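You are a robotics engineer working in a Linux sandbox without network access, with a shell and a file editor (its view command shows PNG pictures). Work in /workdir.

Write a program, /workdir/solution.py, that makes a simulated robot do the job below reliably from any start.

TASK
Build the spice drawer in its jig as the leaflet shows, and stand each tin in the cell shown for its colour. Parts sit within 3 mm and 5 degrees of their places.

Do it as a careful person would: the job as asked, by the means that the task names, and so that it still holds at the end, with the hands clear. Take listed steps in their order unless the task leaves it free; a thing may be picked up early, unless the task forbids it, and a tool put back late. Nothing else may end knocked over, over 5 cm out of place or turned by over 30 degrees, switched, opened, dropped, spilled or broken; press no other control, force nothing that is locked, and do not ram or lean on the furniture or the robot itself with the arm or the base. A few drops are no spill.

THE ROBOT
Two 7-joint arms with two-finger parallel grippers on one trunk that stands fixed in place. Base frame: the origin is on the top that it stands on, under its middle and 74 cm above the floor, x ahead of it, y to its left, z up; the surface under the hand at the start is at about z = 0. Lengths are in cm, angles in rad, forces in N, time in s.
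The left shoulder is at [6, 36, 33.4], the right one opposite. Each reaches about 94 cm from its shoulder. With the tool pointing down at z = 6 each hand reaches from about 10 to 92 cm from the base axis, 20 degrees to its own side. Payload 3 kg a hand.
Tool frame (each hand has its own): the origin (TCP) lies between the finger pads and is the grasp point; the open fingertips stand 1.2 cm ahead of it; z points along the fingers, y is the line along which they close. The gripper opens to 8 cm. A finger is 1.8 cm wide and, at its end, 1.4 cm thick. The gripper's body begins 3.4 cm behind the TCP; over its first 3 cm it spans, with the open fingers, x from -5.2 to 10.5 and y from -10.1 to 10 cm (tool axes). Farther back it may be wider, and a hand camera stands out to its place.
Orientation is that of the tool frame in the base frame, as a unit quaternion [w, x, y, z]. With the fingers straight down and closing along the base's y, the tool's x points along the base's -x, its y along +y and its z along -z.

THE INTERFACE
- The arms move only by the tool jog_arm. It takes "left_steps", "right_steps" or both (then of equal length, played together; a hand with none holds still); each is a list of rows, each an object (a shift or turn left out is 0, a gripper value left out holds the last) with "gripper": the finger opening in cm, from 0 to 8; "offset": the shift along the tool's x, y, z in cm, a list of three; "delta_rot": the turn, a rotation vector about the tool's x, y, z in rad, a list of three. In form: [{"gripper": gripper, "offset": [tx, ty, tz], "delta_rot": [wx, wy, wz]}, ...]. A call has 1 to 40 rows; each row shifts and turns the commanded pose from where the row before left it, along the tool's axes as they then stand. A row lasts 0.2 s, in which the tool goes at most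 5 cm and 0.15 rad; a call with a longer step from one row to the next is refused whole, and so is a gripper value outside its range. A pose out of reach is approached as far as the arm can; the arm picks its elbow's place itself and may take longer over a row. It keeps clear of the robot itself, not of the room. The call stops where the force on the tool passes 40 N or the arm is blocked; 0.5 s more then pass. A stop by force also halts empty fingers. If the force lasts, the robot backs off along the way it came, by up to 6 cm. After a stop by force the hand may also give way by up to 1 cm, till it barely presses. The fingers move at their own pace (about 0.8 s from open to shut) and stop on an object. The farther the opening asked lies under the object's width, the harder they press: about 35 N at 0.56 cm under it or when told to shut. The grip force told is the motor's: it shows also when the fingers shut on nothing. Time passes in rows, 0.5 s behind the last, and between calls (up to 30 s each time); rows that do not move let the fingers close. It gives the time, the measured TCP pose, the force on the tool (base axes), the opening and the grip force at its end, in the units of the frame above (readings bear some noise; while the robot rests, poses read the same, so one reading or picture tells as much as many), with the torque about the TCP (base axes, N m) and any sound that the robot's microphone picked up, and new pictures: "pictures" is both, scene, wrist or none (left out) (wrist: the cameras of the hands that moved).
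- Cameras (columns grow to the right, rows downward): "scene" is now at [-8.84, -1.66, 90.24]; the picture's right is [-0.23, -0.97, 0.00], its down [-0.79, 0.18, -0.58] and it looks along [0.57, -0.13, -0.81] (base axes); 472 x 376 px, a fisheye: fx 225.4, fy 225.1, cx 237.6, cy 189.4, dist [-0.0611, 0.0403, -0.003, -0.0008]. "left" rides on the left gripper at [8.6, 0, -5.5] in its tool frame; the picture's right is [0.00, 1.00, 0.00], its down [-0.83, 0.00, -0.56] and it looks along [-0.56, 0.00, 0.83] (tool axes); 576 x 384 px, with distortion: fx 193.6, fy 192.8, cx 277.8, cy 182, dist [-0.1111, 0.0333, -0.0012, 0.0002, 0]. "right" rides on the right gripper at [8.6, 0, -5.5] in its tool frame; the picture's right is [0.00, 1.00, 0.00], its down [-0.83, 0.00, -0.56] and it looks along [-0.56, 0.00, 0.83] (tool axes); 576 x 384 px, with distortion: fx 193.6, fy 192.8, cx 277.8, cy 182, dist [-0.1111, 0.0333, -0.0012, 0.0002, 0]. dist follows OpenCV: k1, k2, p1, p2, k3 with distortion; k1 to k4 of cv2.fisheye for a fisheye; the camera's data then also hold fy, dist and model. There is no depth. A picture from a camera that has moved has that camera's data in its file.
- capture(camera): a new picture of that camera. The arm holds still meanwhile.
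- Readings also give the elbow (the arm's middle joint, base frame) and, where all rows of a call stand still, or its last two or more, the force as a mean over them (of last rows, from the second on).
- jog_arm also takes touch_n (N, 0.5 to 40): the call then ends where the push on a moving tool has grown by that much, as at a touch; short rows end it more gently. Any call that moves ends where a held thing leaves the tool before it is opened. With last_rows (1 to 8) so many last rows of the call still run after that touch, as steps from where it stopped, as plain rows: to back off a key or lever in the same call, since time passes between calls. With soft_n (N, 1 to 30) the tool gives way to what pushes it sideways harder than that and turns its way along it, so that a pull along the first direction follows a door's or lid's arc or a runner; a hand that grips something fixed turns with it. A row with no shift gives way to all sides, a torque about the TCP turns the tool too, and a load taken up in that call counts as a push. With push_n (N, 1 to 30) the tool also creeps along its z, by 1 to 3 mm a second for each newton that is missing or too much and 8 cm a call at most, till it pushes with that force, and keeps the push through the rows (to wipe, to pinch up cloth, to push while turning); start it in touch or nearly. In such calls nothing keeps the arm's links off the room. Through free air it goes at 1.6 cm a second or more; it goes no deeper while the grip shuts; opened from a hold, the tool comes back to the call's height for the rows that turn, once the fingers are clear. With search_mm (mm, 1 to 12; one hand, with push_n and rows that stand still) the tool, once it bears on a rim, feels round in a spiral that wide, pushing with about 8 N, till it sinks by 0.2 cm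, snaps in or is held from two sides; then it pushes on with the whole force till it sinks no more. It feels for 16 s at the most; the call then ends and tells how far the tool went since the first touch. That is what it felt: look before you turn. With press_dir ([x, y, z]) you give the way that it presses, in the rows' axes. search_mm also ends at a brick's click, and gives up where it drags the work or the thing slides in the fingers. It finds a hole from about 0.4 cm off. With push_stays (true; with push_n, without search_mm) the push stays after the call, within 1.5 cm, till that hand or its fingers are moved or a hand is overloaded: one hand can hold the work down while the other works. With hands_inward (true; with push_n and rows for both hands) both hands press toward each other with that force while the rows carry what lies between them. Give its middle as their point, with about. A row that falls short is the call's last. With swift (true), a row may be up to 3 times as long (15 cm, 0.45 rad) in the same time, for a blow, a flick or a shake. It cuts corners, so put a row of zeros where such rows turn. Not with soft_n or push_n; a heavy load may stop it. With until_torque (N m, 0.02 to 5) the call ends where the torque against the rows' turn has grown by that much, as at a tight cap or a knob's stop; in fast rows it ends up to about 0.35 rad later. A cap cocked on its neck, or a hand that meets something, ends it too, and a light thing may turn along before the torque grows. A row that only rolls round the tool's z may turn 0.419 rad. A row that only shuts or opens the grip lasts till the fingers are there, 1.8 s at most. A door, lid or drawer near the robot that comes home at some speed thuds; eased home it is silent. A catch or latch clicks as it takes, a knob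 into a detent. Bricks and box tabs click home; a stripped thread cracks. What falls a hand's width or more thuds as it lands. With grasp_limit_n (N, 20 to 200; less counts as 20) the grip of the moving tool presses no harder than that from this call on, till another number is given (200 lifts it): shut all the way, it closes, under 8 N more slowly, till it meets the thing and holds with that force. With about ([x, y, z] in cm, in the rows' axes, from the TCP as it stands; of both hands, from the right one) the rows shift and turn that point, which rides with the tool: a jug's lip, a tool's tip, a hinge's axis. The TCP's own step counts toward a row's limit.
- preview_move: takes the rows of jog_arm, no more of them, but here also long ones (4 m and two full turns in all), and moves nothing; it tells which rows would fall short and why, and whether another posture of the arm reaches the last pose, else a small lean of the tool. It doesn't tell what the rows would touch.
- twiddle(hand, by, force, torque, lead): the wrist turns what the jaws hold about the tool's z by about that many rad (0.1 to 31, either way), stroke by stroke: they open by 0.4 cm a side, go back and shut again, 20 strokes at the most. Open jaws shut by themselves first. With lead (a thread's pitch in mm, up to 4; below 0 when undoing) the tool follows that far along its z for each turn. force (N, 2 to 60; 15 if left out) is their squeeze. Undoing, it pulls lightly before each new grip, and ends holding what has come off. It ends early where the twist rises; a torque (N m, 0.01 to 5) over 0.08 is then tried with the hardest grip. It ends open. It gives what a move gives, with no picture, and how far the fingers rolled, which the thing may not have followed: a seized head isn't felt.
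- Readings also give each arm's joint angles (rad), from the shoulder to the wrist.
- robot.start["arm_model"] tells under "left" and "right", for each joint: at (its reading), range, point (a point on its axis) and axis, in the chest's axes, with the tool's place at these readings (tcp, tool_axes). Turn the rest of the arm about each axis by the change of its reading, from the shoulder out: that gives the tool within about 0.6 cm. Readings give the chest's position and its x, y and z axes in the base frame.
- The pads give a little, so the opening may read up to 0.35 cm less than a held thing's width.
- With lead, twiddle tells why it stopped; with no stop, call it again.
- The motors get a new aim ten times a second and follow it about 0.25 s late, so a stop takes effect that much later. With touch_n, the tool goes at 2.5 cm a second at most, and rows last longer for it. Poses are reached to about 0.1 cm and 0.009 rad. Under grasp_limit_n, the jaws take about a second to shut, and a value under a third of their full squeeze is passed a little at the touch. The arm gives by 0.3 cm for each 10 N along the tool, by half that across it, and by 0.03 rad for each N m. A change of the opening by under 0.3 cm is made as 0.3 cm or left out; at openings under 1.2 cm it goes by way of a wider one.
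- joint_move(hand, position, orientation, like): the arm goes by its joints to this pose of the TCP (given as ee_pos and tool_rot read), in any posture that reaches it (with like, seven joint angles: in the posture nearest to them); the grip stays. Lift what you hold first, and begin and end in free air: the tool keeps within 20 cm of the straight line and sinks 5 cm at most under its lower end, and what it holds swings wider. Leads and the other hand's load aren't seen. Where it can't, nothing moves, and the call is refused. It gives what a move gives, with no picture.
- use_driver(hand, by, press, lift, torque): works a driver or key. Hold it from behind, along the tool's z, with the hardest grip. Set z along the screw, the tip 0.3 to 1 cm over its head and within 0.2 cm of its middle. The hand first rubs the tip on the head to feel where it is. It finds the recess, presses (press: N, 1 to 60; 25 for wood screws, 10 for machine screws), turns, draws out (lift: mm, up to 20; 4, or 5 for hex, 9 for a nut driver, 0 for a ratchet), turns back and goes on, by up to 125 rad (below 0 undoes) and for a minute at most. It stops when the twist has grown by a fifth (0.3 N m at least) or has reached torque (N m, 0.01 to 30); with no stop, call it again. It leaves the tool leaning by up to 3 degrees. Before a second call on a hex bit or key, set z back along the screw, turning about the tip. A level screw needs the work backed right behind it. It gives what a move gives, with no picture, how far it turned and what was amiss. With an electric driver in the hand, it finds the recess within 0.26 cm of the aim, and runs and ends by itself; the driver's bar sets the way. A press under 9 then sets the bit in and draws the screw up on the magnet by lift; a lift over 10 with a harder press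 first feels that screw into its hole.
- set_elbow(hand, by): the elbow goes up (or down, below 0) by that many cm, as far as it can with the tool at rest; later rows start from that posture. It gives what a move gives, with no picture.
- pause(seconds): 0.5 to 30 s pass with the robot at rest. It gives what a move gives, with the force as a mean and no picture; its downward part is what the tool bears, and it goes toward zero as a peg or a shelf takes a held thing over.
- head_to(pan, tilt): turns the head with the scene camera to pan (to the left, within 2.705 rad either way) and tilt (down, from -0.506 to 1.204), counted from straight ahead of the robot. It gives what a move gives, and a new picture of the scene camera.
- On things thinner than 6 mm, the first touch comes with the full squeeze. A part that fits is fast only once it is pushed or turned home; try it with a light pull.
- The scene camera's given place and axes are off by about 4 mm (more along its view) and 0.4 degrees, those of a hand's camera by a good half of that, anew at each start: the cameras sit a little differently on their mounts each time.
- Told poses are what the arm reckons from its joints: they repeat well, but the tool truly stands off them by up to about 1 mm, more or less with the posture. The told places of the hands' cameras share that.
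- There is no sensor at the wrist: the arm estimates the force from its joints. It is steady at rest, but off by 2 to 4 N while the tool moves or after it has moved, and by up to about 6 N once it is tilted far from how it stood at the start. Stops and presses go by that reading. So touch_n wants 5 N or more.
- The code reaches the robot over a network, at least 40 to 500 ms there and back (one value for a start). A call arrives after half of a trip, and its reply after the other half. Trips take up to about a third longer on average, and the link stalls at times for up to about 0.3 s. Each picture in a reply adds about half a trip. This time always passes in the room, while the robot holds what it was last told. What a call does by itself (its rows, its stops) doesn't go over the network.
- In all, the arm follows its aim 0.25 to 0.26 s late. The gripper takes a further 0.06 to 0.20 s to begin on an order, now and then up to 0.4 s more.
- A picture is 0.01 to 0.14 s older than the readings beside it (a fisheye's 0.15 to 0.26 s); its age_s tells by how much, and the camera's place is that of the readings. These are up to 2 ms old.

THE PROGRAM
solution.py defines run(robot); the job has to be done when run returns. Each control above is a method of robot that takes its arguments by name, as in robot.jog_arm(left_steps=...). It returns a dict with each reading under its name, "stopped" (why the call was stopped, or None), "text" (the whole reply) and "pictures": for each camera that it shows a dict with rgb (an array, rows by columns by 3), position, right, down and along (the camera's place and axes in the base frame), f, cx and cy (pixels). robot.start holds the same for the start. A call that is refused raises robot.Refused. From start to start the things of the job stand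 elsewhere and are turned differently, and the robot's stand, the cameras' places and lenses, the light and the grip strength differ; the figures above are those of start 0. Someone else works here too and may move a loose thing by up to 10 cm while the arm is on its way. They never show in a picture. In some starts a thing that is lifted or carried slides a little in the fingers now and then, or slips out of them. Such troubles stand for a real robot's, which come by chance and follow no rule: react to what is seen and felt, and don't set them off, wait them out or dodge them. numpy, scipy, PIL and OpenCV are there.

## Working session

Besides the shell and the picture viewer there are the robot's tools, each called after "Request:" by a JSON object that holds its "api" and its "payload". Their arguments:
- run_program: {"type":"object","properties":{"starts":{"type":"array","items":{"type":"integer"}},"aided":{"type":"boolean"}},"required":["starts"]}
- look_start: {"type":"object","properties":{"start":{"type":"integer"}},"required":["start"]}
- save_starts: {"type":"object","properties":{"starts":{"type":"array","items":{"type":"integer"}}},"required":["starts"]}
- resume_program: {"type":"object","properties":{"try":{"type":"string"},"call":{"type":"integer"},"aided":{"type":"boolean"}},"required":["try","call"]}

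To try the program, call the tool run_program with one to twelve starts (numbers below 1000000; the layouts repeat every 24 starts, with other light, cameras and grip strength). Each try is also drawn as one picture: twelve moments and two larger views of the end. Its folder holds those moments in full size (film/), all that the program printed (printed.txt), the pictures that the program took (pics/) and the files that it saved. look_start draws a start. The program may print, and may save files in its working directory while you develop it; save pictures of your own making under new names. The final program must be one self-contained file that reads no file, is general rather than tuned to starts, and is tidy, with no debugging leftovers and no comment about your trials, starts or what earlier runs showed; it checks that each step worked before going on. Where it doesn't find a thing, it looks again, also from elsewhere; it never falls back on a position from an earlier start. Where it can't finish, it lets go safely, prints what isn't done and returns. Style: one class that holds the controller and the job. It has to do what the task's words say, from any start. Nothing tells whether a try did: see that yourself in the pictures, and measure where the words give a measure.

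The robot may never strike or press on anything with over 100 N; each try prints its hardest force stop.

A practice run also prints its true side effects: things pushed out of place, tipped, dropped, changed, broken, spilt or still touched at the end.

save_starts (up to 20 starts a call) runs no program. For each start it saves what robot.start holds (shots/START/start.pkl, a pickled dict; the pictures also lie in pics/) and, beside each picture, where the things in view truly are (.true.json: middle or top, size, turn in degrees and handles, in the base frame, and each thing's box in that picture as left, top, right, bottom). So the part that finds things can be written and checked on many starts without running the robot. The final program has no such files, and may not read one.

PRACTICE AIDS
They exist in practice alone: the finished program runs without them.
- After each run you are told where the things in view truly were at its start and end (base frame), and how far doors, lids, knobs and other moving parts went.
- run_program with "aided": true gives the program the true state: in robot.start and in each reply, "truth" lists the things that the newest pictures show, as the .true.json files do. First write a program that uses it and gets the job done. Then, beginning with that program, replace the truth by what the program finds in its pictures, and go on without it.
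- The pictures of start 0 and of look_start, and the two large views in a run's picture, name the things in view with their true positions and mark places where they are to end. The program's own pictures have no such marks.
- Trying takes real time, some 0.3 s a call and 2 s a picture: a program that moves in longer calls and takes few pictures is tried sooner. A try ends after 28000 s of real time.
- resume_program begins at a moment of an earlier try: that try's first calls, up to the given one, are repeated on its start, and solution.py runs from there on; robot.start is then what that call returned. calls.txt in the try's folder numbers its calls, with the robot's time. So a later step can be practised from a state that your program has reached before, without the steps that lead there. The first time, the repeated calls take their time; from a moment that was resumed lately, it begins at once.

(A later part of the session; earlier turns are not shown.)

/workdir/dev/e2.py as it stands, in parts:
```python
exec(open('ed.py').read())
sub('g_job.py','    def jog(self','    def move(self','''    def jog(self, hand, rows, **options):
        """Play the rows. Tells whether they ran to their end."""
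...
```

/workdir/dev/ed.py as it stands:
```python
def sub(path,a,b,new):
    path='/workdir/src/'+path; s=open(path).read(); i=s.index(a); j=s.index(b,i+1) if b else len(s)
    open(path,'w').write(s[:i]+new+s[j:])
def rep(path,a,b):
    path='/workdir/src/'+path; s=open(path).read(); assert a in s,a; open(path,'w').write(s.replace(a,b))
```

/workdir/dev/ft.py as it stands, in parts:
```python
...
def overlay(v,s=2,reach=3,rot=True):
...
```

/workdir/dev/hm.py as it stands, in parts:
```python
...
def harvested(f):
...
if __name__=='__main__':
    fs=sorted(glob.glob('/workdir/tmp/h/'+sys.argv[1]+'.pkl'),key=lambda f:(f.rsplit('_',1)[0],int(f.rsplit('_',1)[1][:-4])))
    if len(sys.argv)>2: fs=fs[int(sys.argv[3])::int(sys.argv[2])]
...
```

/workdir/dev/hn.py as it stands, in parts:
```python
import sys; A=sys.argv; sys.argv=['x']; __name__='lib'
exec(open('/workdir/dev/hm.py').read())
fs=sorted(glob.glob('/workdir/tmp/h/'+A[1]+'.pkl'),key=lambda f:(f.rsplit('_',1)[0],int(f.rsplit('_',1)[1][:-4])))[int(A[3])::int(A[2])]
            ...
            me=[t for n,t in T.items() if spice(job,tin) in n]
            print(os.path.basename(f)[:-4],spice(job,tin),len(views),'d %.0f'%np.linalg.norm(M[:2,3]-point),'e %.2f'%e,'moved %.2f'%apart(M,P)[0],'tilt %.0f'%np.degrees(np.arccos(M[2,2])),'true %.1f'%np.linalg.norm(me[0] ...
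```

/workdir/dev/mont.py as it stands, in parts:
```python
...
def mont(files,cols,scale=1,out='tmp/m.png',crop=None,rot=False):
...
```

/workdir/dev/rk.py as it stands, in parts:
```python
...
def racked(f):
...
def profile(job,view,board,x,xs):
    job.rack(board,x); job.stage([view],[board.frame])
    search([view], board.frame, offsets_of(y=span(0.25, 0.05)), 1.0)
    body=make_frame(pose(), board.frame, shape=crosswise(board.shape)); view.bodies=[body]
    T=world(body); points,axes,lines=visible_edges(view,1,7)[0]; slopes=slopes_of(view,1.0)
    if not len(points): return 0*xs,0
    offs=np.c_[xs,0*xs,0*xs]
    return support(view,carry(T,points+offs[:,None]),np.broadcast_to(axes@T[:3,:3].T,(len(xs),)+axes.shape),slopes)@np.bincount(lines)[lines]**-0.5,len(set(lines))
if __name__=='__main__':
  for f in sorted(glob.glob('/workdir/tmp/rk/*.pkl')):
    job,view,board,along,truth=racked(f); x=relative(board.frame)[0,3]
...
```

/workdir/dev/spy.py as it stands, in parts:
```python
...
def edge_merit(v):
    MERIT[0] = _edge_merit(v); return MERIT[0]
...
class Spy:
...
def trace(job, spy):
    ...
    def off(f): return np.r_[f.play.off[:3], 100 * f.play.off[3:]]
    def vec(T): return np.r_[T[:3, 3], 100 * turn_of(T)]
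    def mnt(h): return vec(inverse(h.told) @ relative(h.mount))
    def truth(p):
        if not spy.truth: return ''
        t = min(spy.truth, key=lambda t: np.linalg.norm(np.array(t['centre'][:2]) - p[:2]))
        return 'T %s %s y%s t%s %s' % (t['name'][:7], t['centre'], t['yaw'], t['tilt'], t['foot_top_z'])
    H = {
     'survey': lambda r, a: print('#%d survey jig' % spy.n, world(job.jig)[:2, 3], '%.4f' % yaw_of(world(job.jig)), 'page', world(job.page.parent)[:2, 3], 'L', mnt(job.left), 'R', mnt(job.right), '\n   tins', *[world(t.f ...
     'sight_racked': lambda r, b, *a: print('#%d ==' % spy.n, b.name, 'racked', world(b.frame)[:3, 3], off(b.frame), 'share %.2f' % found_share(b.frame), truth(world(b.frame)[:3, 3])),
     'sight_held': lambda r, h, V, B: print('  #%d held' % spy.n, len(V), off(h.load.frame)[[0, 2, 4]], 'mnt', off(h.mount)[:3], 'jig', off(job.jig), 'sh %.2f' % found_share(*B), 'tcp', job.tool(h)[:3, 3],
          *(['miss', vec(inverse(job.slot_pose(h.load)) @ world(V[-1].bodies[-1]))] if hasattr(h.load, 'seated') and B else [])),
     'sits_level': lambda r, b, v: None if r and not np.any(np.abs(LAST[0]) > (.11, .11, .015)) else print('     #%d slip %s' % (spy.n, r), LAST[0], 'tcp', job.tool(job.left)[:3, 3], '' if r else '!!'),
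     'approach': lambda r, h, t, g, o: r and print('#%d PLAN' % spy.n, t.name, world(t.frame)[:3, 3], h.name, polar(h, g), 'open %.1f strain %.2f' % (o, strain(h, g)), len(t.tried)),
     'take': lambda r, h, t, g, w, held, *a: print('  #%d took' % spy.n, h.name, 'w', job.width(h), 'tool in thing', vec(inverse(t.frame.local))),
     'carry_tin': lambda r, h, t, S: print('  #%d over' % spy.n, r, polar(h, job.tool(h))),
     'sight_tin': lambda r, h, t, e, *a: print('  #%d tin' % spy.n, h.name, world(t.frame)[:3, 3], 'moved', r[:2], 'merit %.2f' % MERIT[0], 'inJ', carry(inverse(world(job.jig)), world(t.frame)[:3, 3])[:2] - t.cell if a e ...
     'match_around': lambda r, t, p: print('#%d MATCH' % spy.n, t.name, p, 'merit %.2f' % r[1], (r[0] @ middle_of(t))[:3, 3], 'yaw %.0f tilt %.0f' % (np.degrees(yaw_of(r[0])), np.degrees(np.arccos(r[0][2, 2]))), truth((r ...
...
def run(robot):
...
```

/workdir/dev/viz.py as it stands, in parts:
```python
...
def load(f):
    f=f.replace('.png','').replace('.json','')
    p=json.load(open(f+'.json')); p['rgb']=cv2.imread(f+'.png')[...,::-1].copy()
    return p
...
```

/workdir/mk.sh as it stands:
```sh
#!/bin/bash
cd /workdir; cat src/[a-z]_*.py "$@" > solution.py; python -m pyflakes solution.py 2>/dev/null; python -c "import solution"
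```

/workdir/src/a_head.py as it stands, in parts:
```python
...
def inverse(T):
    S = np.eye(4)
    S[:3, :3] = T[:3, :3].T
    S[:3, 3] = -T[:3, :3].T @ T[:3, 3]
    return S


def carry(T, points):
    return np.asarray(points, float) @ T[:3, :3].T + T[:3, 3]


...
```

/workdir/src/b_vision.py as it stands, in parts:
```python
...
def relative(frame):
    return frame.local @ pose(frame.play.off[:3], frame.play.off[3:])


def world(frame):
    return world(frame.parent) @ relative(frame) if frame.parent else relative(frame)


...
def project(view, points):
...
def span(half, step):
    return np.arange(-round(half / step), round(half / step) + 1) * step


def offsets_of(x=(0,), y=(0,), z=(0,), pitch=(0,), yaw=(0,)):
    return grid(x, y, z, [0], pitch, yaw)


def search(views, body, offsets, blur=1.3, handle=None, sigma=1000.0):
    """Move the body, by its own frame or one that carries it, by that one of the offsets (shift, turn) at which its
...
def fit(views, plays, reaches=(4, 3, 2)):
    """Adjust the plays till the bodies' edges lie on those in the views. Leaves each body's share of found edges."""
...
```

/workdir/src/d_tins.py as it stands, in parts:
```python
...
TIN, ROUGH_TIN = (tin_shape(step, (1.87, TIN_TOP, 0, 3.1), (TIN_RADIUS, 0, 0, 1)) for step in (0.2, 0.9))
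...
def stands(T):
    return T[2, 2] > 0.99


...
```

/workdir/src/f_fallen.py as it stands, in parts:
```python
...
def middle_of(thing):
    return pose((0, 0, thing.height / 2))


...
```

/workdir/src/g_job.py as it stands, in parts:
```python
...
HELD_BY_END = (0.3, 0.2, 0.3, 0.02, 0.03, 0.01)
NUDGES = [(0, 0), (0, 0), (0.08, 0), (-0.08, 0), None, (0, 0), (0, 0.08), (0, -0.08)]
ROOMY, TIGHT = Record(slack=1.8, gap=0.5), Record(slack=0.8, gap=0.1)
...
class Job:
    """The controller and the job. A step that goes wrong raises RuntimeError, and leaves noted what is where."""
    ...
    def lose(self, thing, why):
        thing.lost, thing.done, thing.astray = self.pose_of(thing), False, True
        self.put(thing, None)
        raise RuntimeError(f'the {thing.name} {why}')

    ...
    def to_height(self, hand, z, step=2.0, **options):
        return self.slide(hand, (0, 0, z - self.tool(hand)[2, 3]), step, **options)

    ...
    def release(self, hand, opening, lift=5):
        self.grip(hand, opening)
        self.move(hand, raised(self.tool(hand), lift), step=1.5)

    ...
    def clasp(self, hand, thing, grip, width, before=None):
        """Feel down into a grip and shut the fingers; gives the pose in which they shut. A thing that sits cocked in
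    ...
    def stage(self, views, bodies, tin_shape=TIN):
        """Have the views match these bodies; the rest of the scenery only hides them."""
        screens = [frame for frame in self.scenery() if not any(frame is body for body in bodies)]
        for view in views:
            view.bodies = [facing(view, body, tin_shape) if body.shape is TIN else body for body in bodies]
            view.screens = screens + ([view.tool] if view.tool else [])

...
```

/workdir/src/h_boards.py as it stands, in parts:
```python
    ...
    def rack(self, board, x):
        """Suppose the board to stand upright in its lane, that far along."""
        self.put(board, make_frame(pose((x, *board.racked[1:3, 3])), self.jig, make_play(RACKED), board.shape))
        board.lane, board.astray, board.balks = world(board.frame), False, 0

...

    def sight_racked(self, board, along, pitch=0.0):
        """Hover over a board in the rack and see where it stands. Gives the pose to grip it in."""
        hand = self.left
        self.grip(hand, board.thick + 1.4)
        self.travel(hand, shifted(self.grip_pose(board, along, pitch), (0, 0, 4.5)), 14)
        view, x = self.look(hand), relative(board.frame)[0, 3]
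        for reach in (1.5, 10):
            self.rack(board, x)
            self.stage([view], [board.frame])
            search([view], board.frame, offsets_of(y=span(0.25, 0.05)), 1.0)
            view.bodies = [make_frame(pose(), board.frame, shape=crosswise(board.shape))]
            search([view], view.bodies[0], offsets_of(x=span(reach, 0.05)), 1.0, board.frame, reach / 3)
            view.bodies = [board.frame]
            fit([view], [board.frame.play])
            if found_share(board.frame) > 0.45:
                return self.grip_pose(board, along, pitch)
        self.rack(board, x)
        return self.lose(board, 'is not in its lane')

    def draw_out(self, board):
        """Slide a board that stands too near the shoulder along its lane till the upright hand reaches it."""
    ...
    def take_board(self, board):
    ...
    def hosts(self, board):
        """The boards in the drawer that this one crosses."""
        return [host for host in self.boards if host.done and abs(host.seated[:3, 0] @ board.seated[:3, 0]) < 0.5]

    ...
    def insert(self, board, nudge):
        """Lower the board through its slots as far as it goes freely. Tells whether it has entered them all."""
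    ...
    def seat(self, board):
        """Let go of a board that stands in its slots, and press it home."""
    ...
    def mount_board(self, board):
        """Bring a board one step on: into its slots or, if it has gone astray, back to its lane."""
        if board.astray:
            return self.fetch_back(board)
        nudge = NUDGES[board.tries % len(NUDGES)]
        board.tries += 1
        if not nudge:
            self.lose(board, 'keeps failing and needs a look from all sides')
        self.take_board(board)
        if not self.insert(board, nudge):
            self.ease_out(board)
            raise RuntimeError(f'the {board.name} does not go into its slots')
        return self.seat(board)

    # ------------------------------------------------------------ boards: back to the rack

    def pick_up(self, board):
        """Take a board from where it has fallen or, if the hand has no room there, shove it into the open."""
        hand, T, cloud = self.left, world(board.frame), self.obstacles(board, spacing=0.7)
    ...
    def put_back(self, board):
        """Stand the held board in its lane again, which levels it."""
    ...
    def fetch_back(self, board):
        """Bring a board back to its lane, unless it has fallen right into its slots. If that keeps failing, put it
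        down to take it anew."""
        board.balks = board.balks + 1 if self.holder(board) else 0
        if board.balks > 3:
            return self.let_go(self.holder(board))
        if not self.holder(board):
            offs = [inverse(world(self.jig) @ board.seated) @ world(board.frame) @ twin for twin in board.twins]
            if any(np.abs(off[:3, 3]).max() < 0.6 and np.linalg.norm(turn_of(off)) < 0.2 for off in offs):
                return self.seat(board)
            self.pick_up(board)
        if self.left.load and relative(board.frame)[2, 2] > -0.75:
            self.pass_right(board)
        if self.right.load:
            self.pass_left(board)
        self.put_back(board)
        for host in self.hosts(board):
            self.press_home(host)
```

```bash
cd /workdir && cat src/f_fallen.py
```

```text
# ---------------------------------------------------------------- finding a thing that has fallen

CHART_STEP, CHART_HALF = 0.15, 27
LIKELY, FAIR, SURE = 0.3, 0.44, 0.56


def shades(colours):
    """Colours as two ratios and a brightness, scaled to about what tells them apart."""
    r, g, b = np.moveaxis(np.log(colours + 6), -1, 0)
    return np.stack([(r - g) / 0.025, (g - b) / 0.03, (r + g + b) / 1.2], -1)


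def make_chart(view, centre):
    """A view as cast on the table: for each ray its shade, the known body that it meets (or -1), and how high up."""
    eye, steps = eye_of(view), span(CHART_HALF, CHART_STEP)
    middle = eye + (centre - eye) * eye[2] / (eye[2] - centre[2])
    points, size = grid(middle[0] + steps, middle[1] + steps, [0]), (len(steps), len(steps))
    pixels, depths = project(view, points), np.array([meets(body, eye, points) for body in view.screens])
    tops = np.where(in_picture(view, pixels), eye[2] * (1 - depths.min(0).clip(0, 1)), eye[2])
    return Record(eye=eye, corner=points[0, :2],
                  tops=maximum_filter(tops.reshape(size), 3, mode='constant', cval=eye[2]),
                  bodies=np.where(depths.min(0) < 1, depths.argmin(0), -1).reshape(size),
                  shades=shades(sample(cv2.GaussianBlur(view.rgb, (0, 0), 0.7), pixels)).reshape(*size, 3))


def shades_of(bodies, charts):
    return np.concatenate([c.shades[~maximum_filter(~np.isin(c.bodies, bodies), 3) & (c.tops < 15)] for c in charts])


def density(known, asked):
    """How common each asked shade is among the known ones."""
    bins = [np.round(s + (40, 40, 0)).astype(int).clip(0, (99, 99, 15)) for s in (known, asked)]
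    counts = np.zeros((100, 100, 16))
    np.add.at(counts, tuple(bins[0].T), 1 / len(known))
    return gaussian_filter(counts, 1.0)[tuple(np.moveaxis(bins[1], -1, 0))]


def weigh_charts(charts, own, alike):
    """Note for each ray how much its shade speaks for a thing with these shades rather than for the known scene.

    Known bodies that look alike, and patches too broad for the thing, don't speak for it."""
    bodies, open_, seen = (np.array([part(c) for c in charts]) for part in
                           (lambda c: c.bodies, lambda c: c.tops < 15, lambda c: c.shades))
    like, odds, fitting = np.isin(bodies, alike), -np.ones(bodies.shape), density(own, seen) + 1e-6
    for caution in (0.5, 2, 3):
        usual = caution * density(seen[open_ & ~like & (gaussian_filter(odds, (0, 2, 2)) < 0.2)], seen)
        odds = (fitting - usual) / (fitting + usual)
        like |= np.isin(bodies, [k for k in np.unique(bodies[open_])
                                 if k >= 0 and np.mean(odds[open_ & (bodies == k)] > 0) > 0.3])
    odds = np.where(maximum_filter(like, (1, 5, 5)), odds.clip(None, 0.05), odds)
    odds -= (gaussian_filter(np.where(open_, odds, -1), (0, 25, 25)) + 0.3).clip(0) * 1.5 * (odds > 0) * odds
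    for chart, part in zip(charts, np.float32(odds)):
        chart.odds = part


def lattice(count):
    """Points spread evenly over a square about zero, no two in line."""
    k = np.arange(count) + 0.5
    return np.c_[k / count, k * 0.618 % 1] - 0.5


def board_skin(board):
    """Patches of a board's surface about its middle, in opposite pairs: midpoint, way to either patch, area."""
    length, count = 2 * board.half, int(board.half) + 10
    (u, v), (s, t) = lattice(2 * count).T, lattice(count).T
    mids = np.r_[np.c_[u * length, 0 * u, v * board.height], np.c_[s * length, t * board.thick, 0 * s]]
    ways = np.repeat([(0, board.thick / 2, 0), (0, 0, board.height / 2)], (2 * count, count), 0)
    return mids, ways, np.repeat([board.height / 2, board.thick], (2 * count, count)) * length / count


def tin_skin():
    parts = []
    for radius, low, high, count in ((TIN_RADIUS, 0, 4.8, 40), (CAP_RADIUS, 4.8, TIN_TOP, 20)):
        u, v = (lattice(count) + 0.5).T
        parts.append((np.outer(low + u * (high - low), (0, 0, 1)), ring(radius, 0, np.pi * v),
                      np.full(count, np.pi * radius * (high - low) / count)))
    u, v = (lattice(24) + 0.5).T
    half = np.where(TIN_RADIUS * np.sqrt(u) < CAP_RADIUS, TIN_TOP, 4.8) / 2
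    parts.append((ring(TIN_RADIUS * np.sqrt(u), half, 2 * np.pi * v), np.outer(half, (0, 0, 1)),
                  np.full(24, np.pi * TIN_RADIUS ** 2 / 24)))
    mids, ways, areas = map(np.concatenate, zip(*parts))
    return mids - (0, 0, TIN_TOP / 2), ways, areas


def cover_scores(charts, skin, places, turns):
    """For each pose of a thing how much of the rays that it would cover speaks for it, less what speaks against."""
    mids, ways, areas = (np.float32(part) for part in skin)
    turns = np.float32(turns.as_matrix().transpose(1, 0, 2))
    mids, ways = turns @ mids.T + np.float32(places.T[..., None]), turns @ ways.T
    areas, scores = areas / np.linalg.norm(skin[1], axis=1).astype(np.float32), 0
    for chart in charts:
        eye = np.float32(chart.eye)[:, None, None]
        facing = ((eye - mids) * ways).sum(0)
        points = mids + np.sign(facing) * ways
        gain = eye[2] / (eye[2] - points[2].clip(None, 14))
        i, j = ((eye[:2] + (points[:2] - eye[:2]) * gain - np.float32(chart.corner)[:, None, None]) / CHART_STEP
                + 0.5).astype(np.int32).clip(0, len(chart.tops) - 1)
        shown = chart.odds[i, j] * (points[2] > chart.tops[i, j] - 0.3)
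        scores += (shown * np.abs(facing) * gain ** 3) @ areas / chart.eye[2]
    return scores / len(charts)


def make_solids(frames, centre, step=0.2):
    """A test of whether points lie in one of these bodies or under the table, or too high for a thing at rest."""
    axes = [centre[0] + span(26, step), centre[1] + span(26, step), np.arange(-0.3, 14.6, step)]
    points = grid(*axes)
    full = (points[:, 2] < 0) | (points[:, 2] > 14.3)
    for frame in frames:
        local = carry(inverse(world(frame)), points)
        near = np.flatnonzero(within(local, bounds(frame.shape.blocks.transpose(0, 2, 1).reshape(-1, 3))[None]))
        full[near] |= within(local[near], frame.shape.blocks)
    size = np.array([len(axis) for axis in axes])
    full = full.reshape(size)
    return lambda p: full[tuple(np.moveaxis(((p - points[0]) / step + 0.5).astype(int).clip(0, size - 1), -1, 0))]


def climb(merit, places, turns, size, rounds=((3000, 1.0), (1200, 0.7), (500, 0.4), (200, 0.2), (100, 0.1))):
    """Improve the best of many poses by ever smaller random steps. Gives them, the best first."""
    random = np.random.default_rng(0)
    merits = np.concatenate([merit(places[k:k + 2000], turns[k:k + 2000]) for k in range(0, len(places), 2000)])
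    for count, step in rounds:
        best = np.argsort(-merits)[:count * 10]
        cells = np.unique(places[best] // 4, axis=0, return_inverse=True)[1].ravel()
        crowded = np.concatenate([np.flatnonzero(cells == cell)[count // 6:] for cell in np.unique(cells)])
        best = np.delete(best, crowded)[:count]
        places, turns, merits = places[best], turns[best], merits[best]
        for _ in range(round(16 / step ** 0.7)):
            shift, turn = random.normal(0, step, (2, *places.shape)) * (random.random((2, *places.shape)) < 0.5)
            new_places, new_turns = places + turns.apply(shift * size[0]), turns * Rotation.from_rotvec(turn * size[1])
            new_merits = merit(new_places, new_turns)
            better = new_merits > merits
            places, merits = np.where(better[:, None], new_places, places), np.maximum(merits, new_merits)
            turns = Rotation.from_quat(np.where(better[:, None], new_turns.as_quat(), turns.as_quat()))
    return [pose(places[k], turns[k].as_rotvec()) for k in np.argsort(-merits)]


def likely_poses(charts, skin, solid, lost, swing, count=150000):
    """Distinct poses of a thing's middle that suit the charts, sought about the one in which it was lost; and the
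    measure by which they are judged."""
    random, half = np.random.default_rng(0), (np.abs(skin[0]) + np.abs(skin[1])).max(0)
    core = np.r_[skin[0] + 0.6 * skin[1], skin[0] - 0.6 * skin[1]][::3]

    def merit(places, turns, weight=0.12):
        clashes = solid(core @ turns.as_matrix().transpose(0, 2, 1) + places[:, None]).mean(1)
        return cover_scores(charts, skin, places, turns) * np.exp(-weight * places[:, 2]) - clashes * skin[2].sum()

    places = np.c_[random.laplace(lost[:2, 3], 4, (count, 2)), random.uniform(0.5, 9, count)]
    angles = random.laplace((heading_of(lost), 0, 0), (swing, 1.5 / half[0], 1.5), (count, 3))
    steps, found = np.array([0.5 + half / 10, 1 / np.maximum(half[[1, 2, 0]], half[[2, 0, 1]])]), []
    for T in climb(merit, places, Rotation.from_euler('ZYX', angles), steps):
        if all(apart(T, other)[0] > 0.6 or abs(T[:3, 2] @ other[:3, 2]) < 0.97 for other in found):
            found.append(T)
    return found[:6], lambda T: merit(T[None, :3, 3], Rotation.from_matrix(T[None, :3, :3]), 0)[0] / skin[2].sum()


def middle_of(thing):
    return pose((0, 0, thing.height / 2))


def toppled_poses(views, board, home, solid):
    """For a board that has fallen in line with that pose, the poses of its middle in which its edges show best."""
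    core = carry(middle_of(board), board_skin(board)[0] * 0.85)
    offsets, found = offsets_of(y=span(5, 0.15), z=np.arange(-2.5, 1.6, 0.15)), []
    for roll in span(1.5, 0.25):
        handle, rolled = make_frame(home), middle_of(board) @ pose(turn=(roll, 0, 0)) @ inverse(middle_of(board))
        body = make_frame(rolled, handle, shape=board.shape)
        free = solid(carry(world(body), core) + offsets[:, None, :3] @ home[:3, :3].T).mean(1) < 0.02
        for view in views:
            view.bodies = [body]
        if free.any():
            found.append((search(views, body, offsets[free], 1.0, handle), world(body) @ middle_of(board)))
    return [T for _, T in sorted(found, key=lambda entry: -entry[0])[:4]]


def match_tin(views, tin, T):
    """The pose of a tin whose middle lies about as T, with its cap to the side at which the edges show best. It may
    well stand upright, and cannot reach into the table."""
    tried, upright = [], pose((*T[:2, 3], max(T[2, 3], TIN_TOP / 2)))
    for start, turn in product([T, upright] if abs(T[2, 2]) > 0.9 else [T], (0, np.pi)):
        middle = make_frame(start @ pose(turn=(turn, 0, 0)), play=make_play((0.3, 0.3, 0.3, 0.15, 0.15, 0)))
        whole = make_frame(inverse(middle_of(tin)), middle)
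        for reach in (4, 2):
            for view in views:
                view.bodies = [facing(view, whole, FALLEN_TIN)]
            fit(views, [middle.play], (reach, reach))
        sunk = -carry(world(whole), TIN_SURFACE)[:, 2].min()
        tried.append((edge_merit(views) - 0.3 * max(sunk - 0.3, 0), world(middle)))
    return max(tried, key=lambda entry: entry[0])


def match_board(views, board, T):
    """The pose of a board whose middle lies about as T, the way round in which its ends and notches show best."""
    middle = make_frame(T, play=make_play((0, 0.3, 0.3, 0.2, 0.03, 0.03)))
    whole = make_frame(inverse(middle_of(board)), middle, shape=board.shape)
    ends = make_frame(whole.local, middle, shape=crosswise(board.shape))
    for reach in (2, 1.2):
        for view in views:
            view.bodies = [whole]
        fit(views, [middle.play])
        rebase(middle, (0.2, 0.2, 0.2, 0.05, 0.02, 0.02))
        for view in views:
            view.bodies = [ends]
        tried = []
        for middle.local in [middle.local @ pose(turn=turn) for turn in np.pi * np.eye(4, 3)]:
            shown = search(views, ends, offsets_of(x=span(reach, 0.1)), 1.0, middle)
            tried.append((shown - 2.5 * apart(middle.local, board.lost)[1], middle.local))
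        middle.local = max(tried, key=lambda entry: entry[0])[1]
    for view in views:
        view.bodies = [whole]
    fit(views, [middle.play])
    return edge_merit(views), world(middle)


def best_match(views, thing, centre, wooden, homes):
    """The likeliest pose of a lost thing around a place, and how sure it is: sure enough from SURE on.

    Its colour suggests poses, and its edges decide. The homes are poses into which it may well have fallen."""
    charts, screens = [make_chart(view, centre) for view in views], views[0].screens
    if thing.shape is TIN:
        own = np.concatenate([shades(thing.colours) * (gain, gain, 1) + (0, 0, light)
                              for gain, light in product((0.85, 1, 1.15), (-1, 0, 1))])
        alike, skin, swing, match = [], tin_skin(), 3.0, match_tin
    else:
        alike = [k for k, body in enumerate(screens) if any(body is wood for wood in wooden)]
        own = shades_of(alike, charts)
        if len(own) < 3000:
            own = np.r_[own, shades_of(alike, [make_chart(view, world(wooden[0])[:3, 3]) for view in views])]
        skin, swing, match = board_skin(thing), 0.4, match_board
    if len(own) < 100:
        return thing.lost, 0.0
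    weigh_charts(charts, own, alike)
    solid = make_solids(screens, centre)
    guesses, cover = likely_poses(charts, skin, solid, shifted(thing.lost, centre - thing.lost[:3, 3]), swing)
    for home in (T for T in homes if np.linalg.norm(T[:3, 3] - centre) < 15):
        guesses += [home @ middle_of(thing), *toppled_poses(views, thing, home, solid)]
    tried = [match(views, thing, T) for T in guesses]
    jolts = np.random.default_rng(0).normal(0, (0.3, 0.3, 0.3, 0.25, 0.1 * swing, 0.02), (6, 6))
    for jolt in jolts:
        best = max(tried, key=lambda entry: entry[0] + cover(entry[1]))[1]
        tried.append(match(views, thing, best @ pose(jolt[:3], jolt[3:])))
    edges, T = max(tried, key=lambda entry: entry[0] + cover(entry[1]))
    return T @ inverse(middle_of(thing)), edges + min(cover(T), 0.1)
```

```bash
cd /workdir && cat > dev/lane.py <<'E'
import sys; A=sys.argv; sys.argv=['x']; __name__='x'
exec(open('/workdir/dev/hm.py').read())
fs=sorted(glob.glob('/workdir/tmp/h/'+A[1]+'.pkl'),key=lambda f:(f.rsplit('_',1)[0],int(f.rsplit('_',1)[1][:-4])))
for f in fs:
    job,views,board,point,T=harvested(f)
    if board is None or board.shape is TIN: continue
    L=[t for tr in pickle.load(open(f,'rb'))[4] for t in tr if board.name.split()[-1] in t['name'] or board.name[:5] in t['name']]
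    ly=carry(world(job.jig),board.racked[:3,3])[1]
    L=[t for t in L if abs(t['centre'][1]-ly)<0.5]
    if not L: continue
    near=min(L,key=lambda t:abs(t['centre'][0]-point[0])); x=near['centre'][0]-world(job.jig)[0,3]
    out=[]
    for d in (0,2.3,-3,4.5):
        job.rack(board,x+d); job.stage(views,[board.frame]); T0=world(board.frame)
        s=search(views,board.frame,offsets_of(span(8,0.1),span(0.2,0.1),span(0.2,0.1)),1.3,sigma=(3,9,9,9,9,9))
        e=world(board.frame)[0,3]-near['centre'][0]
        if d==0:
            keep=board.frame.local; fit(views,[board.frame.play]); m=edge_merit(views); board.frame.play.off[:]=0
            offs=offsets_of(np.r_[span(8,.1)[:73],span(8,.1)[-73:]],span(0.2,0.1),span(0.2,0.1)); s2=search(views,board.frame,offs,1.3)
            out.append('%.0f/%.0f@%.1f m%.2f'%(s,s2,world(board.frame)[0,3]-near['centre'][0],m))
        out.append('%.1f'%e)
    print(os.path.basename(f)[9:-4],board.name[:5]+board.name[-1],len(views),*out,flush=True)
E
export OMP_NUM_THREADS=1; time python dev/lane.py '073*'
```

```text
152_93 left e 4 66/35@-0.8 m0.65 0.0 0.0 0.0 0.0
152_175 righte 4 66/48@-5.9 m0.74 0.1 0.1 0.1 0.1
152_272 backk 4 74/65@5.9 m0.79 0.0 0.0 -0.1 0.0
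152_382 rear r 4 94/75@6.1 m0.67 -0.0 0.1 0.1 0.1
152_484 frontr 4 94/76@6.0 m0.65 -0.1 -0.1 -0.1 -0.1
152_585 short1 4 22/24@1.0 m0.47 -0.0 -0.0 -3.5 -0.0
152_700 short2 4 29/20@-3.5 m0.63 -0.1 -0.1 -9.1 0.1
152_818 short3 4 28/22@13.0 m0.33 7.2 7.4 -8.4 6.2
152_934 short4 4 29/21@13.0 m0.43 7.8 8.1 -9.3 7.6
164_83 left e 4 65/39@-5.5 m0.70 0.1 0.1 0.1 0.1
164_169 righte 4 57/44@-5.7 m0.73 0.2 0.2 0.2 0.2
164_258 backk 4 70/61@6.3 m0.75 0.2 0.3 0.2 0.2
164_350 rear r 4 94/76@6.0 m0.67 0.0 0.0 0.0 0.0
164_444 frontr 4 97/75@6.0 m0.65 0.0 0.0 0.0 0.0
164_579 short1 4 27/29@-9.1 m0.37 -3.4 -3.4 -3.4 -3.4
164_685 short2 4 28/17@-3.4 m0.63 0.0 0.1 -9.2 0.1
164_806 short3 4 26/19@-3.7 m0.47 -4.5 10.1 -4.6 12.2
164_922 short4 4 25/20@-4.5 m0.51 -0.1 10.3 -4.2 12.0
7_84 left e 4 64/45@-1.0 m0.67 -0.2 -0.1 -0.1 -0.1
7_161 righte 4 72/42@-6.0 m0.72 -0.0 -0.0 -0.0 -0.0
7_247 backk 4 77/60@5.9 m0.73 0.0 0.0 -0.1 0.0
7_353 rear r 4 103/82@6.0 m0.53 -0.0 -0.0 -0.0 -0.0
7_563 frontr 4 95/79@-6.0 m0.57 -0.0 -0.0 -0.0 -0.0
7_661 short1 4 30/25@-13.1 m0.38 -7.0 -5.2 -7.0 0.6
7_784 short2 4 25/27@-13.4 m0.37 -7.8 -3.7 -10.8 -3.3
7_892 short3 4 25/27@-1.2 m0.43 -0.3 10.5 -0.2 12.7
7_1239 short3 4 23/25@6.6 m0.44 -0.0 10.5 -0.1 12.7
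real	0m55.968s
user	0m52.304s
sys	0m4.795s
```

```bash
cd /workdir && cat > dev/lane2.py <<'E'
import sys; A=sys.argv; sys.argv=['x']; __name__='x'
exec(open('/workdir/dev/hm.py').read())
ims=[]
for name,x in (('073_start7_892',29.0),('073_start164_579',45.9)):
    job,views,board,point,T=harvested(f'/workdir/tmp/h/{name}.pkl')
    job.rack(board,x-world(job.jig)[0,3]); job.stage(views,[board.frame])
    for v in views:
        im=overlay(v,2,rot=False); c=(project(v,world(board.frame)[:3,3]+(0,0,2))*2).astype(int)
        im=np.pad(im,((200,200),(200,200),(0,0)))[c[1]+50:c[1]+350,c[0]+30:c[0]+370]
        ims.append(im[::-1,::-1].copy())
mont(ims,4,1)
E
export OMP_NUM_THREADS=1; python dev/lane2.py
```

```text
(no output)
```

View /workdir/tmp/m.png

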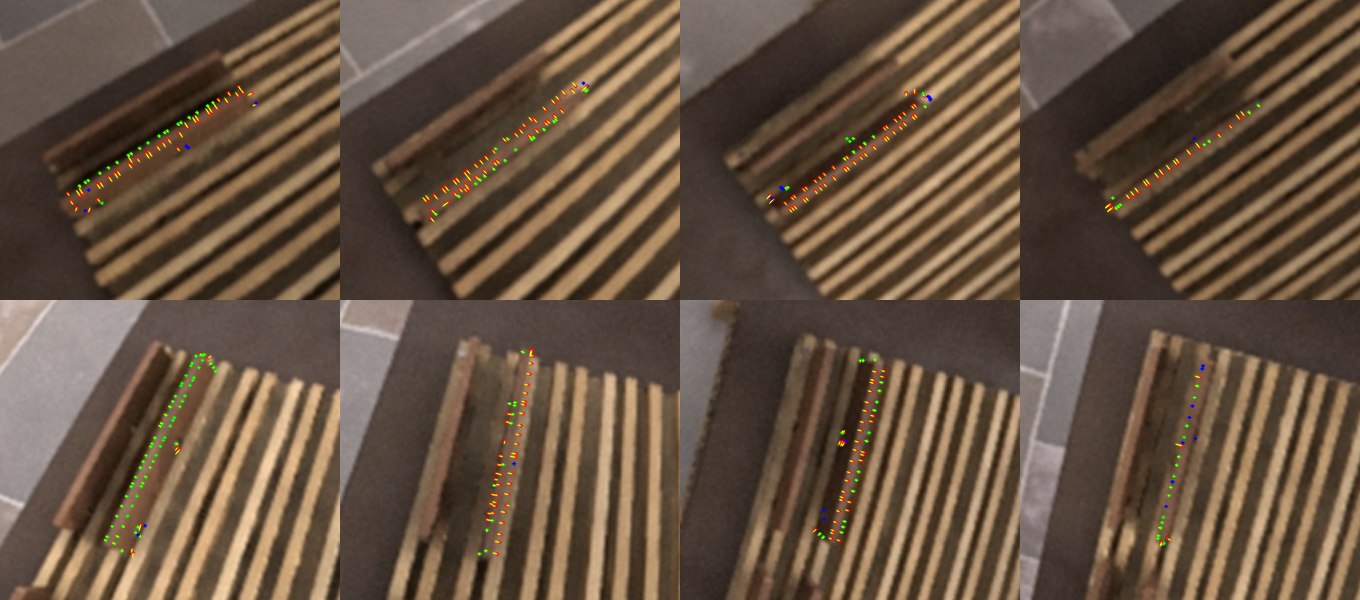

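```bash
cd /workdir && export OMP_NUM_THREADS=1 OPENBLAS_NUM_THREADS=1; (timeout 570 python dev/harvest3.py 073_start7 & timeout 570 python dev/harvest3.py 073_start164; wait); cat > dev/rk2.py <<'E'
__name__='x'
exec(open('/workdir/dev/rk.py').read())
for f in sorted(glob.glob('/workdir/tmp/rk/*.pkl'),key=lambda f:(f.rsplit('_',1)[0],int(f.rsplit('_',1)[1][:-4]))):
    job,view,board,along,truth=racked(f); x=relative(board.frame)[0,3]; J=world(job.jig)[0,3]
    if along!=board.grip: continue
    xs=span(5,0.05); s,n=profile(job,view,board,x,xs); out=[]
    L=[t['centre'][0]-J-x for t in truth or [] if abs(t['centre'][1]-world(board.frame)[1,3])<0.5]
    for reach in (1.5,2.8,5):
        out.append(xs[np.where(np.abs(xs)<=reach,s-0.4*np.log1p((xs/(reach/3))**2),-9).argmax()])
    tr=min(L,key=abs) if L else out[0]
    if np.ptp(out+[tr])>0.3: print(os.path.basename(f)[:-4],board.name[:5]+board.name[-1],np.round(out,2),'true %.1f'%tr, 'score true %.1f max %.1f'%(s[np.abs(xs-tr)<.25].max(),s.max()))
E
python dev/rk2.py; ls tmp/rk | wc -l
```

```text
073_start164_288 backk [0.1 0.1 0.1] true -0.3 score true 5.2 max 8.0
073_start7_409 rear r [-1.5  -2.25 -3.9 ] true -1.5 score true 0.8 max 2.1
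073_start7_928 short3 [-0.6  1.9  1.9] true 2.2 score true 2.0 max 2.2
073_start7_972 short3 [-0.6 -0.6 -0.6] true 2.8 score true 0.5 max 1.6
073_start7_1014 short3 [-0.1  -0.1   3.05] true 3.2 score true 2.5 max 2.5
073_start7_1057 short3 [-0.05 -0.05  3.2 ] true 3.4 score true 2.1 max 2.1
073_start7_1100 short3 [0.2  0.2  3.45] true 3.6 score true 2.3 max 2.3
073_start7_1143 short3 [-0.3 -0.3  3.1] true 3.2 score true 2.6 max 2.6
073_start7_1187 short3 [0.15 0.15 0.15] true 3.6 score true 2.0 max 2.1
073_start7_1275 short3 [-0.25 -0.25  3.  ] true 3.2 score true 2.2 max 2.2
073_start7_1318 short3 [0. 0. 0.] true 3.5 score true 3.2 max 4.9
073_start7_1360 short3 [0.15 0.15 3.35] true 3.4 score true 2.3 max 2.3
157
```

```bash
cd /workdir && python - <<'E'
exec(open('dev/ed.py').read())
rep('g_job.py','(-0.08, 0), None, (0, 0), (0, 0.08)','(-0.08, 0), (0, 0), (0, 0.08)')
rep('h_boards.py','''        nudge = NUDGES[board.tries % len(NUDGES)]
        board.tries += 1
        if not nudge:
            self.lose(board, 'keeps failing and needs a look from all sides')
        self.take_board(board)
        if not self.insert(board, nudge):''','''        board.tries += 1
        self.take_board(board)
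        if not self.insert(board, NUDGES[(board.tries - 1) % len(NUDGES)]):''')
rep('h_boards.py','''    def sight_racked(self, board, along, pitch=0.0):
        """Hover over a board in the rack and see where it stands. Gives the pose to grip it in."""''','''    def sight_racked(self, board, along, pitch=0.0, doubt=1.5):
        """Hover over a board in the rack and see where it stands, which is known to within that doubt along its lane.
        Gives the pose to grip it in."""''')
rep('h_boards.py','for reach in (1.5, 10):','for reach in (doubt, 10):')
rep('h_boards.py','''        hand = self.left
        self.draw_out(board)
        self.clasp(hand, board, self.sight_racked(board, board.grip), board.thick)''','''        hand, doubt = self.left, 1.5 if board.tries < 2 else 2.8 if board.half > 10 else 5
        self.draw_out(board)
        self.clasp(hand, board, self.sight_racked(board, board.grip, 0, doubt), board.thick)''')
rep('h_boards.py','''        """Bring a board back to its lane, unless it has fallen right into its slots. If that keeps failing, put it
        down to take it anew."""''','''        """Bring a board back to its lane, unless it has fallen right into that or into its slots. If that keeps
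        failing, put it down to take it anew."""''')
rep('h_boards.py','''                return self.seat(board)
            self.pick_up(board)''','''                return self.seat(board)
            T = inverse(world(self.jig)) @ world(board.frame) @ middle_of(board)
            _, aside, up = T[:3, 3] - (board.racked @ middle_of(board))[:3, 3]
            if abs(aside) < 0.45 and up < 1.4 and abs(T[0, 0]) > 0.998 and abs(T[2, 2]) > 0.98:
                return self.rack(board, T[0, 3])
            self.pick_up(board)''')
E
sed -i "s/'sight_racked': lambda r, b, \*a:/'sight_racked': lambda r, b, *a, **k:/" dev/spy.py; ./mk.sh dev/spy.py; sed -n '/def fetch_back/,$p' src/h_boards.py
```

```text
    def fetch_back(self, board):
        """Bring a board back to its lane, unless it has fallen right into that or into its slots. If that keeps
        failing, put it down to take it anew."""
        board.balks = board.balks + 1 if self.holder(board) else 0
        if board.balks > 3:
            return self.let_go(self.holder(board))
        if not self.holder(board):
            offs = [inverse(world(self.jig) @ board.seated) @ world(board.frame) @ twin for twin in board.twins]
            if any(np.abs(off[:3, 3]).max() < 0.6 and np.linalg.norm(turn_of(off)) < 0.2 for off in offs):
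                return self.seat(board)
            T = inverse(world(self.jig)) @ world(board.frame) @ middle_of(board)
            _, aside, up = T[:3, 3] - (board.racked @ middle_of(board))[:3, 3]
            if abs(aside) < 0.45 and up < 1.4 and abs(T[0, 0]) > 0.998 and abs(T[2, 2]) > 0.98:
                return self.rack(board, T[0, 3])
            self.pick_up(board)
        if self.left.load and relative(board.frame)[2, 2] > -0.75:
            self.pass_right(board)
        if self.right.load:
            self.pass_left(board)
        self.put_back(board)
        for host in self.hosts(board):
            self.press_home(host)
```

```bash
cd /workdir && python - <<'E'
exec(open('dev/ed.py').read())
rep('h_boards.py','''                return self.rack(board, T[0, 3])
            self.pick_up(board)''','''                self.rack(board, T[0, 3])
            else:
                self.pick_up(board)''')
rep('h_boards.py','''        self.put_back(board)
        for host in self.hosts(board):''','''        if self.left.load:
            self.put_back(board)
        for host in self.hosts(board):''')
E
cat > dev/fresh.py <<'E'
def script(job):
    "short dividers and one long board: let go 1 cm over the lane on the first try, with a false belief along the lane on the second"
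    ins, tk = job.insert, job.take_board
    def insert(board, nudge):
        if board.tries == 1 and board.name in ('back', 'rear long divider', 'short divider 1', 'short divider 3'):
            job.to_height(job.left, board.height + 0.7, 0.4); job.release(job.left, 2); job.lose(board, 'was dropped for a test')
        return ins(board, nudge)
    def take_board(board):
        if board.tries == 2 and board.half < 10: job.rack(board, relative(board.frame)[0, 3] + (-2.5 if board.name[-1] == '1' else 2.5))
        return tk(board)
    job.insert, job.take_board = insert, take_board
    job.tins_off = True
    job.move_tin = lambda tin, aside=False: setattr(tin, 'done', True)
    job.inspect = lambda: None
    Job.run(job)
E
./mk.sh dev/spy.py dev/fresh.py
```

```text
(no output)
```

Request:
{"api": "run_program", "payload": {"starts": [7,164], "aided": true}}

```text
start 7: the program ran to its end; ended at 1271 s after 633 calls; force stops 0; side effects: none; picture: runs/074_start7/film.png
truly, at the start (base frame, cm): drawer side middle [37.1, 48.5, 3.2], turned 0.0 degrees; drawer side middle [37.1, 52.2, 3.2], turned 0.0 degrees; drawer back middle [37.5, 55.9, 3.2], turned 0.0 degrees; long divider middle [37.5, 59.6, 2.4], turned 0.0 degrees; long divider middle [37.5, 63.3, 2.4], turned 0.0 degrees; short divider middle [29.0, 67.0, 2.4], turned 0.0 degrees; short divider middle [29.0, 70.7, 2.4], turned 0.0 degrees; short divider middle [45.9, 67.0, 2.4], turned 0.0 degrees; short divider middle [45.9, 70.7, 2.4], turned 0.0 degrees; paprika tin middle [5.3, 13.3, 3.5], turned 154.0 degrees; sage tin middle [15.9, 20.1, 3.5], turned -121.0 degrees; turmeric tin middle [40.0, 3.4, 3.5], turned -106.0 degrees; pepper tin middle [30.7, -3.5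, 3.5], turned -117.0 degrees; mace tin middle [39.3, -9.5, 3.5], turned -112.0 degrees; juniper tin middle [46.9, -22.4, 3.5], turned -55.0 degrees; salt tin middle [25.1, -21.3, 3.5], turned 122.0 degrees
truly, at the end (base frame, cm): drawer side middle [39.7, 42.4, 3.4], turned 0.0 degrees; drawer side middle [39.7, 11.7, 3.4], turned 0.0 degrees; drawer back middle [47.7, 27.1, 3.4], turned -90.0 degrees; long divider middle [41.3, 27.1, 2.6], turned -90.0 degrees; long divider middle [35.3, 27.2, 2.6], turned -90.0 degrees; short divider middle [40.8, 30.1, 2.6], turned -1.0 degrees; short divider middle [40.8, 36.1, 2.6], turned -1.0 degrees; short divider middle [40.8, 18.1, 2.6], turned -1.0 degrees; short divider middle [40.8, 24.1, 2.6], turned -1.0 degrees; paprika tin middle [5.3, 13.3, 3.5], turned 154.0 degrees; sage tin middle [15.9, 20.1, 3.5], turned -121.0 degrees; turmeric tin middle [40.0, 3.4, 3.5], turned -106.0 degrees; pepper tin middle [30.7, -3.5, 3.5], turned -117.0 degrees; mace tin middle [39.3, -9.5, 3.5], turned -112.0 degrees; juniper tin middle [46.9, -22.4, 3.5], turned -55.0 degrees; salt tin middle [25.1, -21.3, 3.5], turned 122.0 degrees
END|9|10|cpu 226||#134 back was dropped for a test|#197 rear long was dropped for a test|#286 short 1 was dropped for a test|#351 short 1 does not go into its slo|#370 short 1 does not go into its lan|#466 short 3 was dropped for a test|#547 short 3 does not go into its slo

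start 164: the program ran to its end; ended at 873 s after 512 calls; force stops 1, the hardest at 40 N; side effects: none; picture: runs/074_start164/film.png
truly, at the start (base frame, cm): drawer side middle [37.1, 28.5, 3.2], turned 0.0 degrees; drawer side middle [37.1, 32.2, 3.2], turned 0.0 degrees; drawer back middle [37.5, 35.9, 3.2], turned 0.0 degrees; long divider middle [37.5, 39.6, 2.4], turned 0.0 degrees; long divider middle [37.5, 43.3, 2.4], turned 0.0 degrees; short divider middle [29.0, 47.0, 2.4], turned 0.0 degrees; short divider middle [29.0, 50.7, 2.4], turned 0.0 degrees; short divider middle [45.9, 47.0, 2.4], turned 0.0 degrees; short divider middle [45.9, 50.7, 2.4], turned 0.0 degrees; paprika tin middle [9.6, -17.4, 3.5], turned 109.0 degrees; sage tin middle [37.0, -27.9, 3.5], turned -96.0 degrees; turmeric tin middle [27.3, -18.9, 3.5], turned -109.0 degrees; pepper tin middle [35.0, -16.2, 3.5], turned 92.0 degrees; mace tin middle [50.9, -25.0, 3.5], turned 64.0 degrees; juniper tin middle [42.7, -17.3, 3.5], turned 132.0 degrees; salt tin middle [17.6, -23.9, 3.5], turned -104.0 degrees
truly, at the end (base frame, cm): drawer side middle [39.7, 22.3, 3.4], turned 0.0 degrees; drawer side middle [39.6, -8.3, 3.4], turned 0.0 degrees; drawer back middle [47.6, 6.9, 3.4], turned -90.0 degrees; long divider middle [41.3, 7.0, 2.6], turned -90.0 degrees; long divider middle [35.3, 7.0, 2.6], turned -90.0 degrees; short divider middle [40.8, 10.0, 2.6], turned 0.0 degrees; short divider middle [40.8, 16.0, 2.6], turned 0.0 degrees; short divider middle [40.7, -2.0, 2.6], turned 0.0 degrees; short divider middle [40.7, 4.0, 2.6], turned 0.0 degrees; paprika tin middle [9.6, -17.4, 3.5], turned 109.0 degrees; sage tin middle [37.0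, -27.9, 3.5], turned -96.0 degrees; turmeric tin middle [27.3, -18.9, 3.5], turned -109.0 degrees; pepper tin middle [35.0, -16.2, 3.5], turned 92.0 degrees; mace tin middle [50.9, -25.0, 3.5], turned 64.0 degrees; juniper tin middle [42.7, -17.3, 3.5], turned 132.0 degrees; salt tin middle [17.6, -23.9, 3.5], turned -104.0 degrees
END|9|10|cpu 164||#63 left side has slipped out of the|#146 back was dropped for a test|#212 rear long was dropped for a test|#300 short 1 was dropped for a test|#401 short 3 sticks in its lane|#416 short 3 does not go into its slo
```

```bash
cd /workdir; for r in 074_start7 074_start164; do grep "MATCH\|TROUBLE\|== short divider [13]\|PLAN\|passed its" runs/$r/trace.txt | sed 's/\[[^]]*\] share/share/; s/merit 0...$//' | cut -c1-150; echo; done
```

```text
#134 TROUBLE the back was dropped for a test 
#147 MATCH back [37.54 55.87] merit 0.69 [37.47 55.9   3.28] yaw -0 tilt 2 T drawer  [37.6, 55.9, 3.2] y0.0 t0 [0.6, 5.8]
#197 TROUBLE the rear long divider was dropped for a test 
#210 MATCH rear long divider [37.67 59.6 ] merit 0.68 [37.38 59.44  3.48] yaw 180 tilt 179 T long di [37.5, 59.6, 2.4] y0.0 t0 [0.6, 4.2]
#278 == short divider 1 racked [45.93 66.9   0.66] share 0.85 T short d [45.9, 67.0, 2.4] y0.0 t0 [0.6, 4.2]
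#286 TROUBLE the short divider 1 was dropped for a test 
#299 MATCH short divider 1 [45.89 66.85] merit 0.51 [45.75 66.7   2.96] yaw -1 tilt 7 T short d [45.9, 67.0, 2.4] y0.0 t0 [0.6, 4.2]
#312 MATCH short divider 1 [39.89 71.85] merit 0.74 [45.83 66.84  2.37] yaw -1 tilt 1 T short d [45.9, 67.0, 2.4] y0.0 t0 [0.6, 4.2]
#335 == short divider 1 racked [42.5  66.88  0.66] share 0.94 T short d [45.9, 67.0, 2.4] y0.0 t0 [0.6, 4.2]
#351 TROUBLE the short divider 1 does not go into its slots 
#370 TROUBLE the short divider 1 does not go into its lane 
#402 == short divider 1 racked [46.02 67.07  0.66] share 0.74 T short d [46.1, 67.1, 2.4] y0.0 t0 [0.6, 4.2]
#458 == short divider 3 racked [29.   66.94  0.61] share 0.74 T short d [29.0, 67.0, 2.4] y0.0 t0 [0.6, 4.2]
#466 TROUBLE the short divider 3 was dropped for a test 
#479 MATCH short divider 3 [29.   66.95] merit 0.53 [28.18 67.01  3.4 ] yaw -0 tilt 8 T short d [29.0, 67.0, 2.4] y0.0 t0 [0.6, 4.2]
#492 MATCH short divider 3 [23.   71.95] merit 0.46 [26.63 64.14  3.27] yaw -0 tilt 12 T short d [29.0, 67.0, 2.4] y0.0 t0 [0.6, 4.2]
#505 MATCH short divider 3 [26.63 64.14] merit 0.63 [28.84 66.95  2.38] yaw -1 tilt 4 T short d [29.0, 67.0, 2.4] y0.0 t0 [0.6, 4.2]
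#527 == short divider 3 racked [30.75 67.01  0.62] share 0.82 T short d [29.0, 67.0, 2.4] y0.0 t0 [0.6, 4.2]
#547 TROUBLE the short divider 3 does not go into its slots 
#575 == short divider 3 racked [29.01 66.96  0.54] share 0.75 T short d [29.0, 67.0, 2.4] y0.0 t0 [0.6, 4.2]

#63 TROUBLE the left side has slipped out of the fingers 
#76 MATCH left side [37.34 28.4 ] merit 0.64 [37.21 28.62  3.2 ] yaw 0 tilt 1 T drawer  [37.1, 28.5, 3.2] y0.0 t0 [0.6, 5.8]
#146 TROUBLE the back was dropped for a test 
#159 MATCH back [37.74 35.9 ] merit 0.81 [37.66 35.96  3.17] yaw 0 tilt 1 T drawer  [37.5, 35.9, 3.2] y0.0 t0 [0.6, 5.8]
#212 TROUBLE the rear long divider was dropped for a test 
#225 MATCH rear long divider [37.78 39.63] merit 0.78 [37.51 39.53  2.33] yaw -0 tilt 1 T long di [37.5, 39.6, 2.4] y0.0 t0 [0.6, 4.2]
#292 == short divider 1 racked [46.08 47.01  0.6 ] share 0.85 T short d [45.9, 47.0, 2.4] y0.0 t0 [0.6, 4.2]
#300 TROUBLE the short divider 1 was dropped for a test 
#313 MATCH short divider 1 [46.05 46.99] merit 0.82 [45.89 46.93  2.37] yaw 0 tilt 2 T short d [45.9, 47.0, 2.4] y0.0 t0 [0.6, 4.2]
#335 == short divider 1 racked [46.03 46.97  0.59] share 0.89 T short d [45.9, 47.0, 2.4] y0.0 t0 [0.6, 4.2]
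#395 == short divider 3 racked [29.09 47.04  0.66] share 0.79 T short d [29.0, 47.0, 2.4] y0.0 t0 [0.6, 4.2]
#401 TROUBLE the short divider 3 sticks in its lane 
#405 == short divider 3 racked [33.56 46.99  0.66] share 0.79 T short d [30.3, 47.0, 2.4] y0.0 t0 [0.6, 4.2]
#416 TROUBLE the short divider 3 does not go into its slots 
  #441 STOP stopped in row 1 (left hand): the force on the tool passed its limit at 40 N (the readings are from after the  [35.49, 7.02, 5.64] [2.7, 0
#446 == short divider 3 racked [30.37 47.11  0.66] share 0.95 T short d [30.3, 47.1, 2.4] y0.0 t0 [0.6, 4.2]
```

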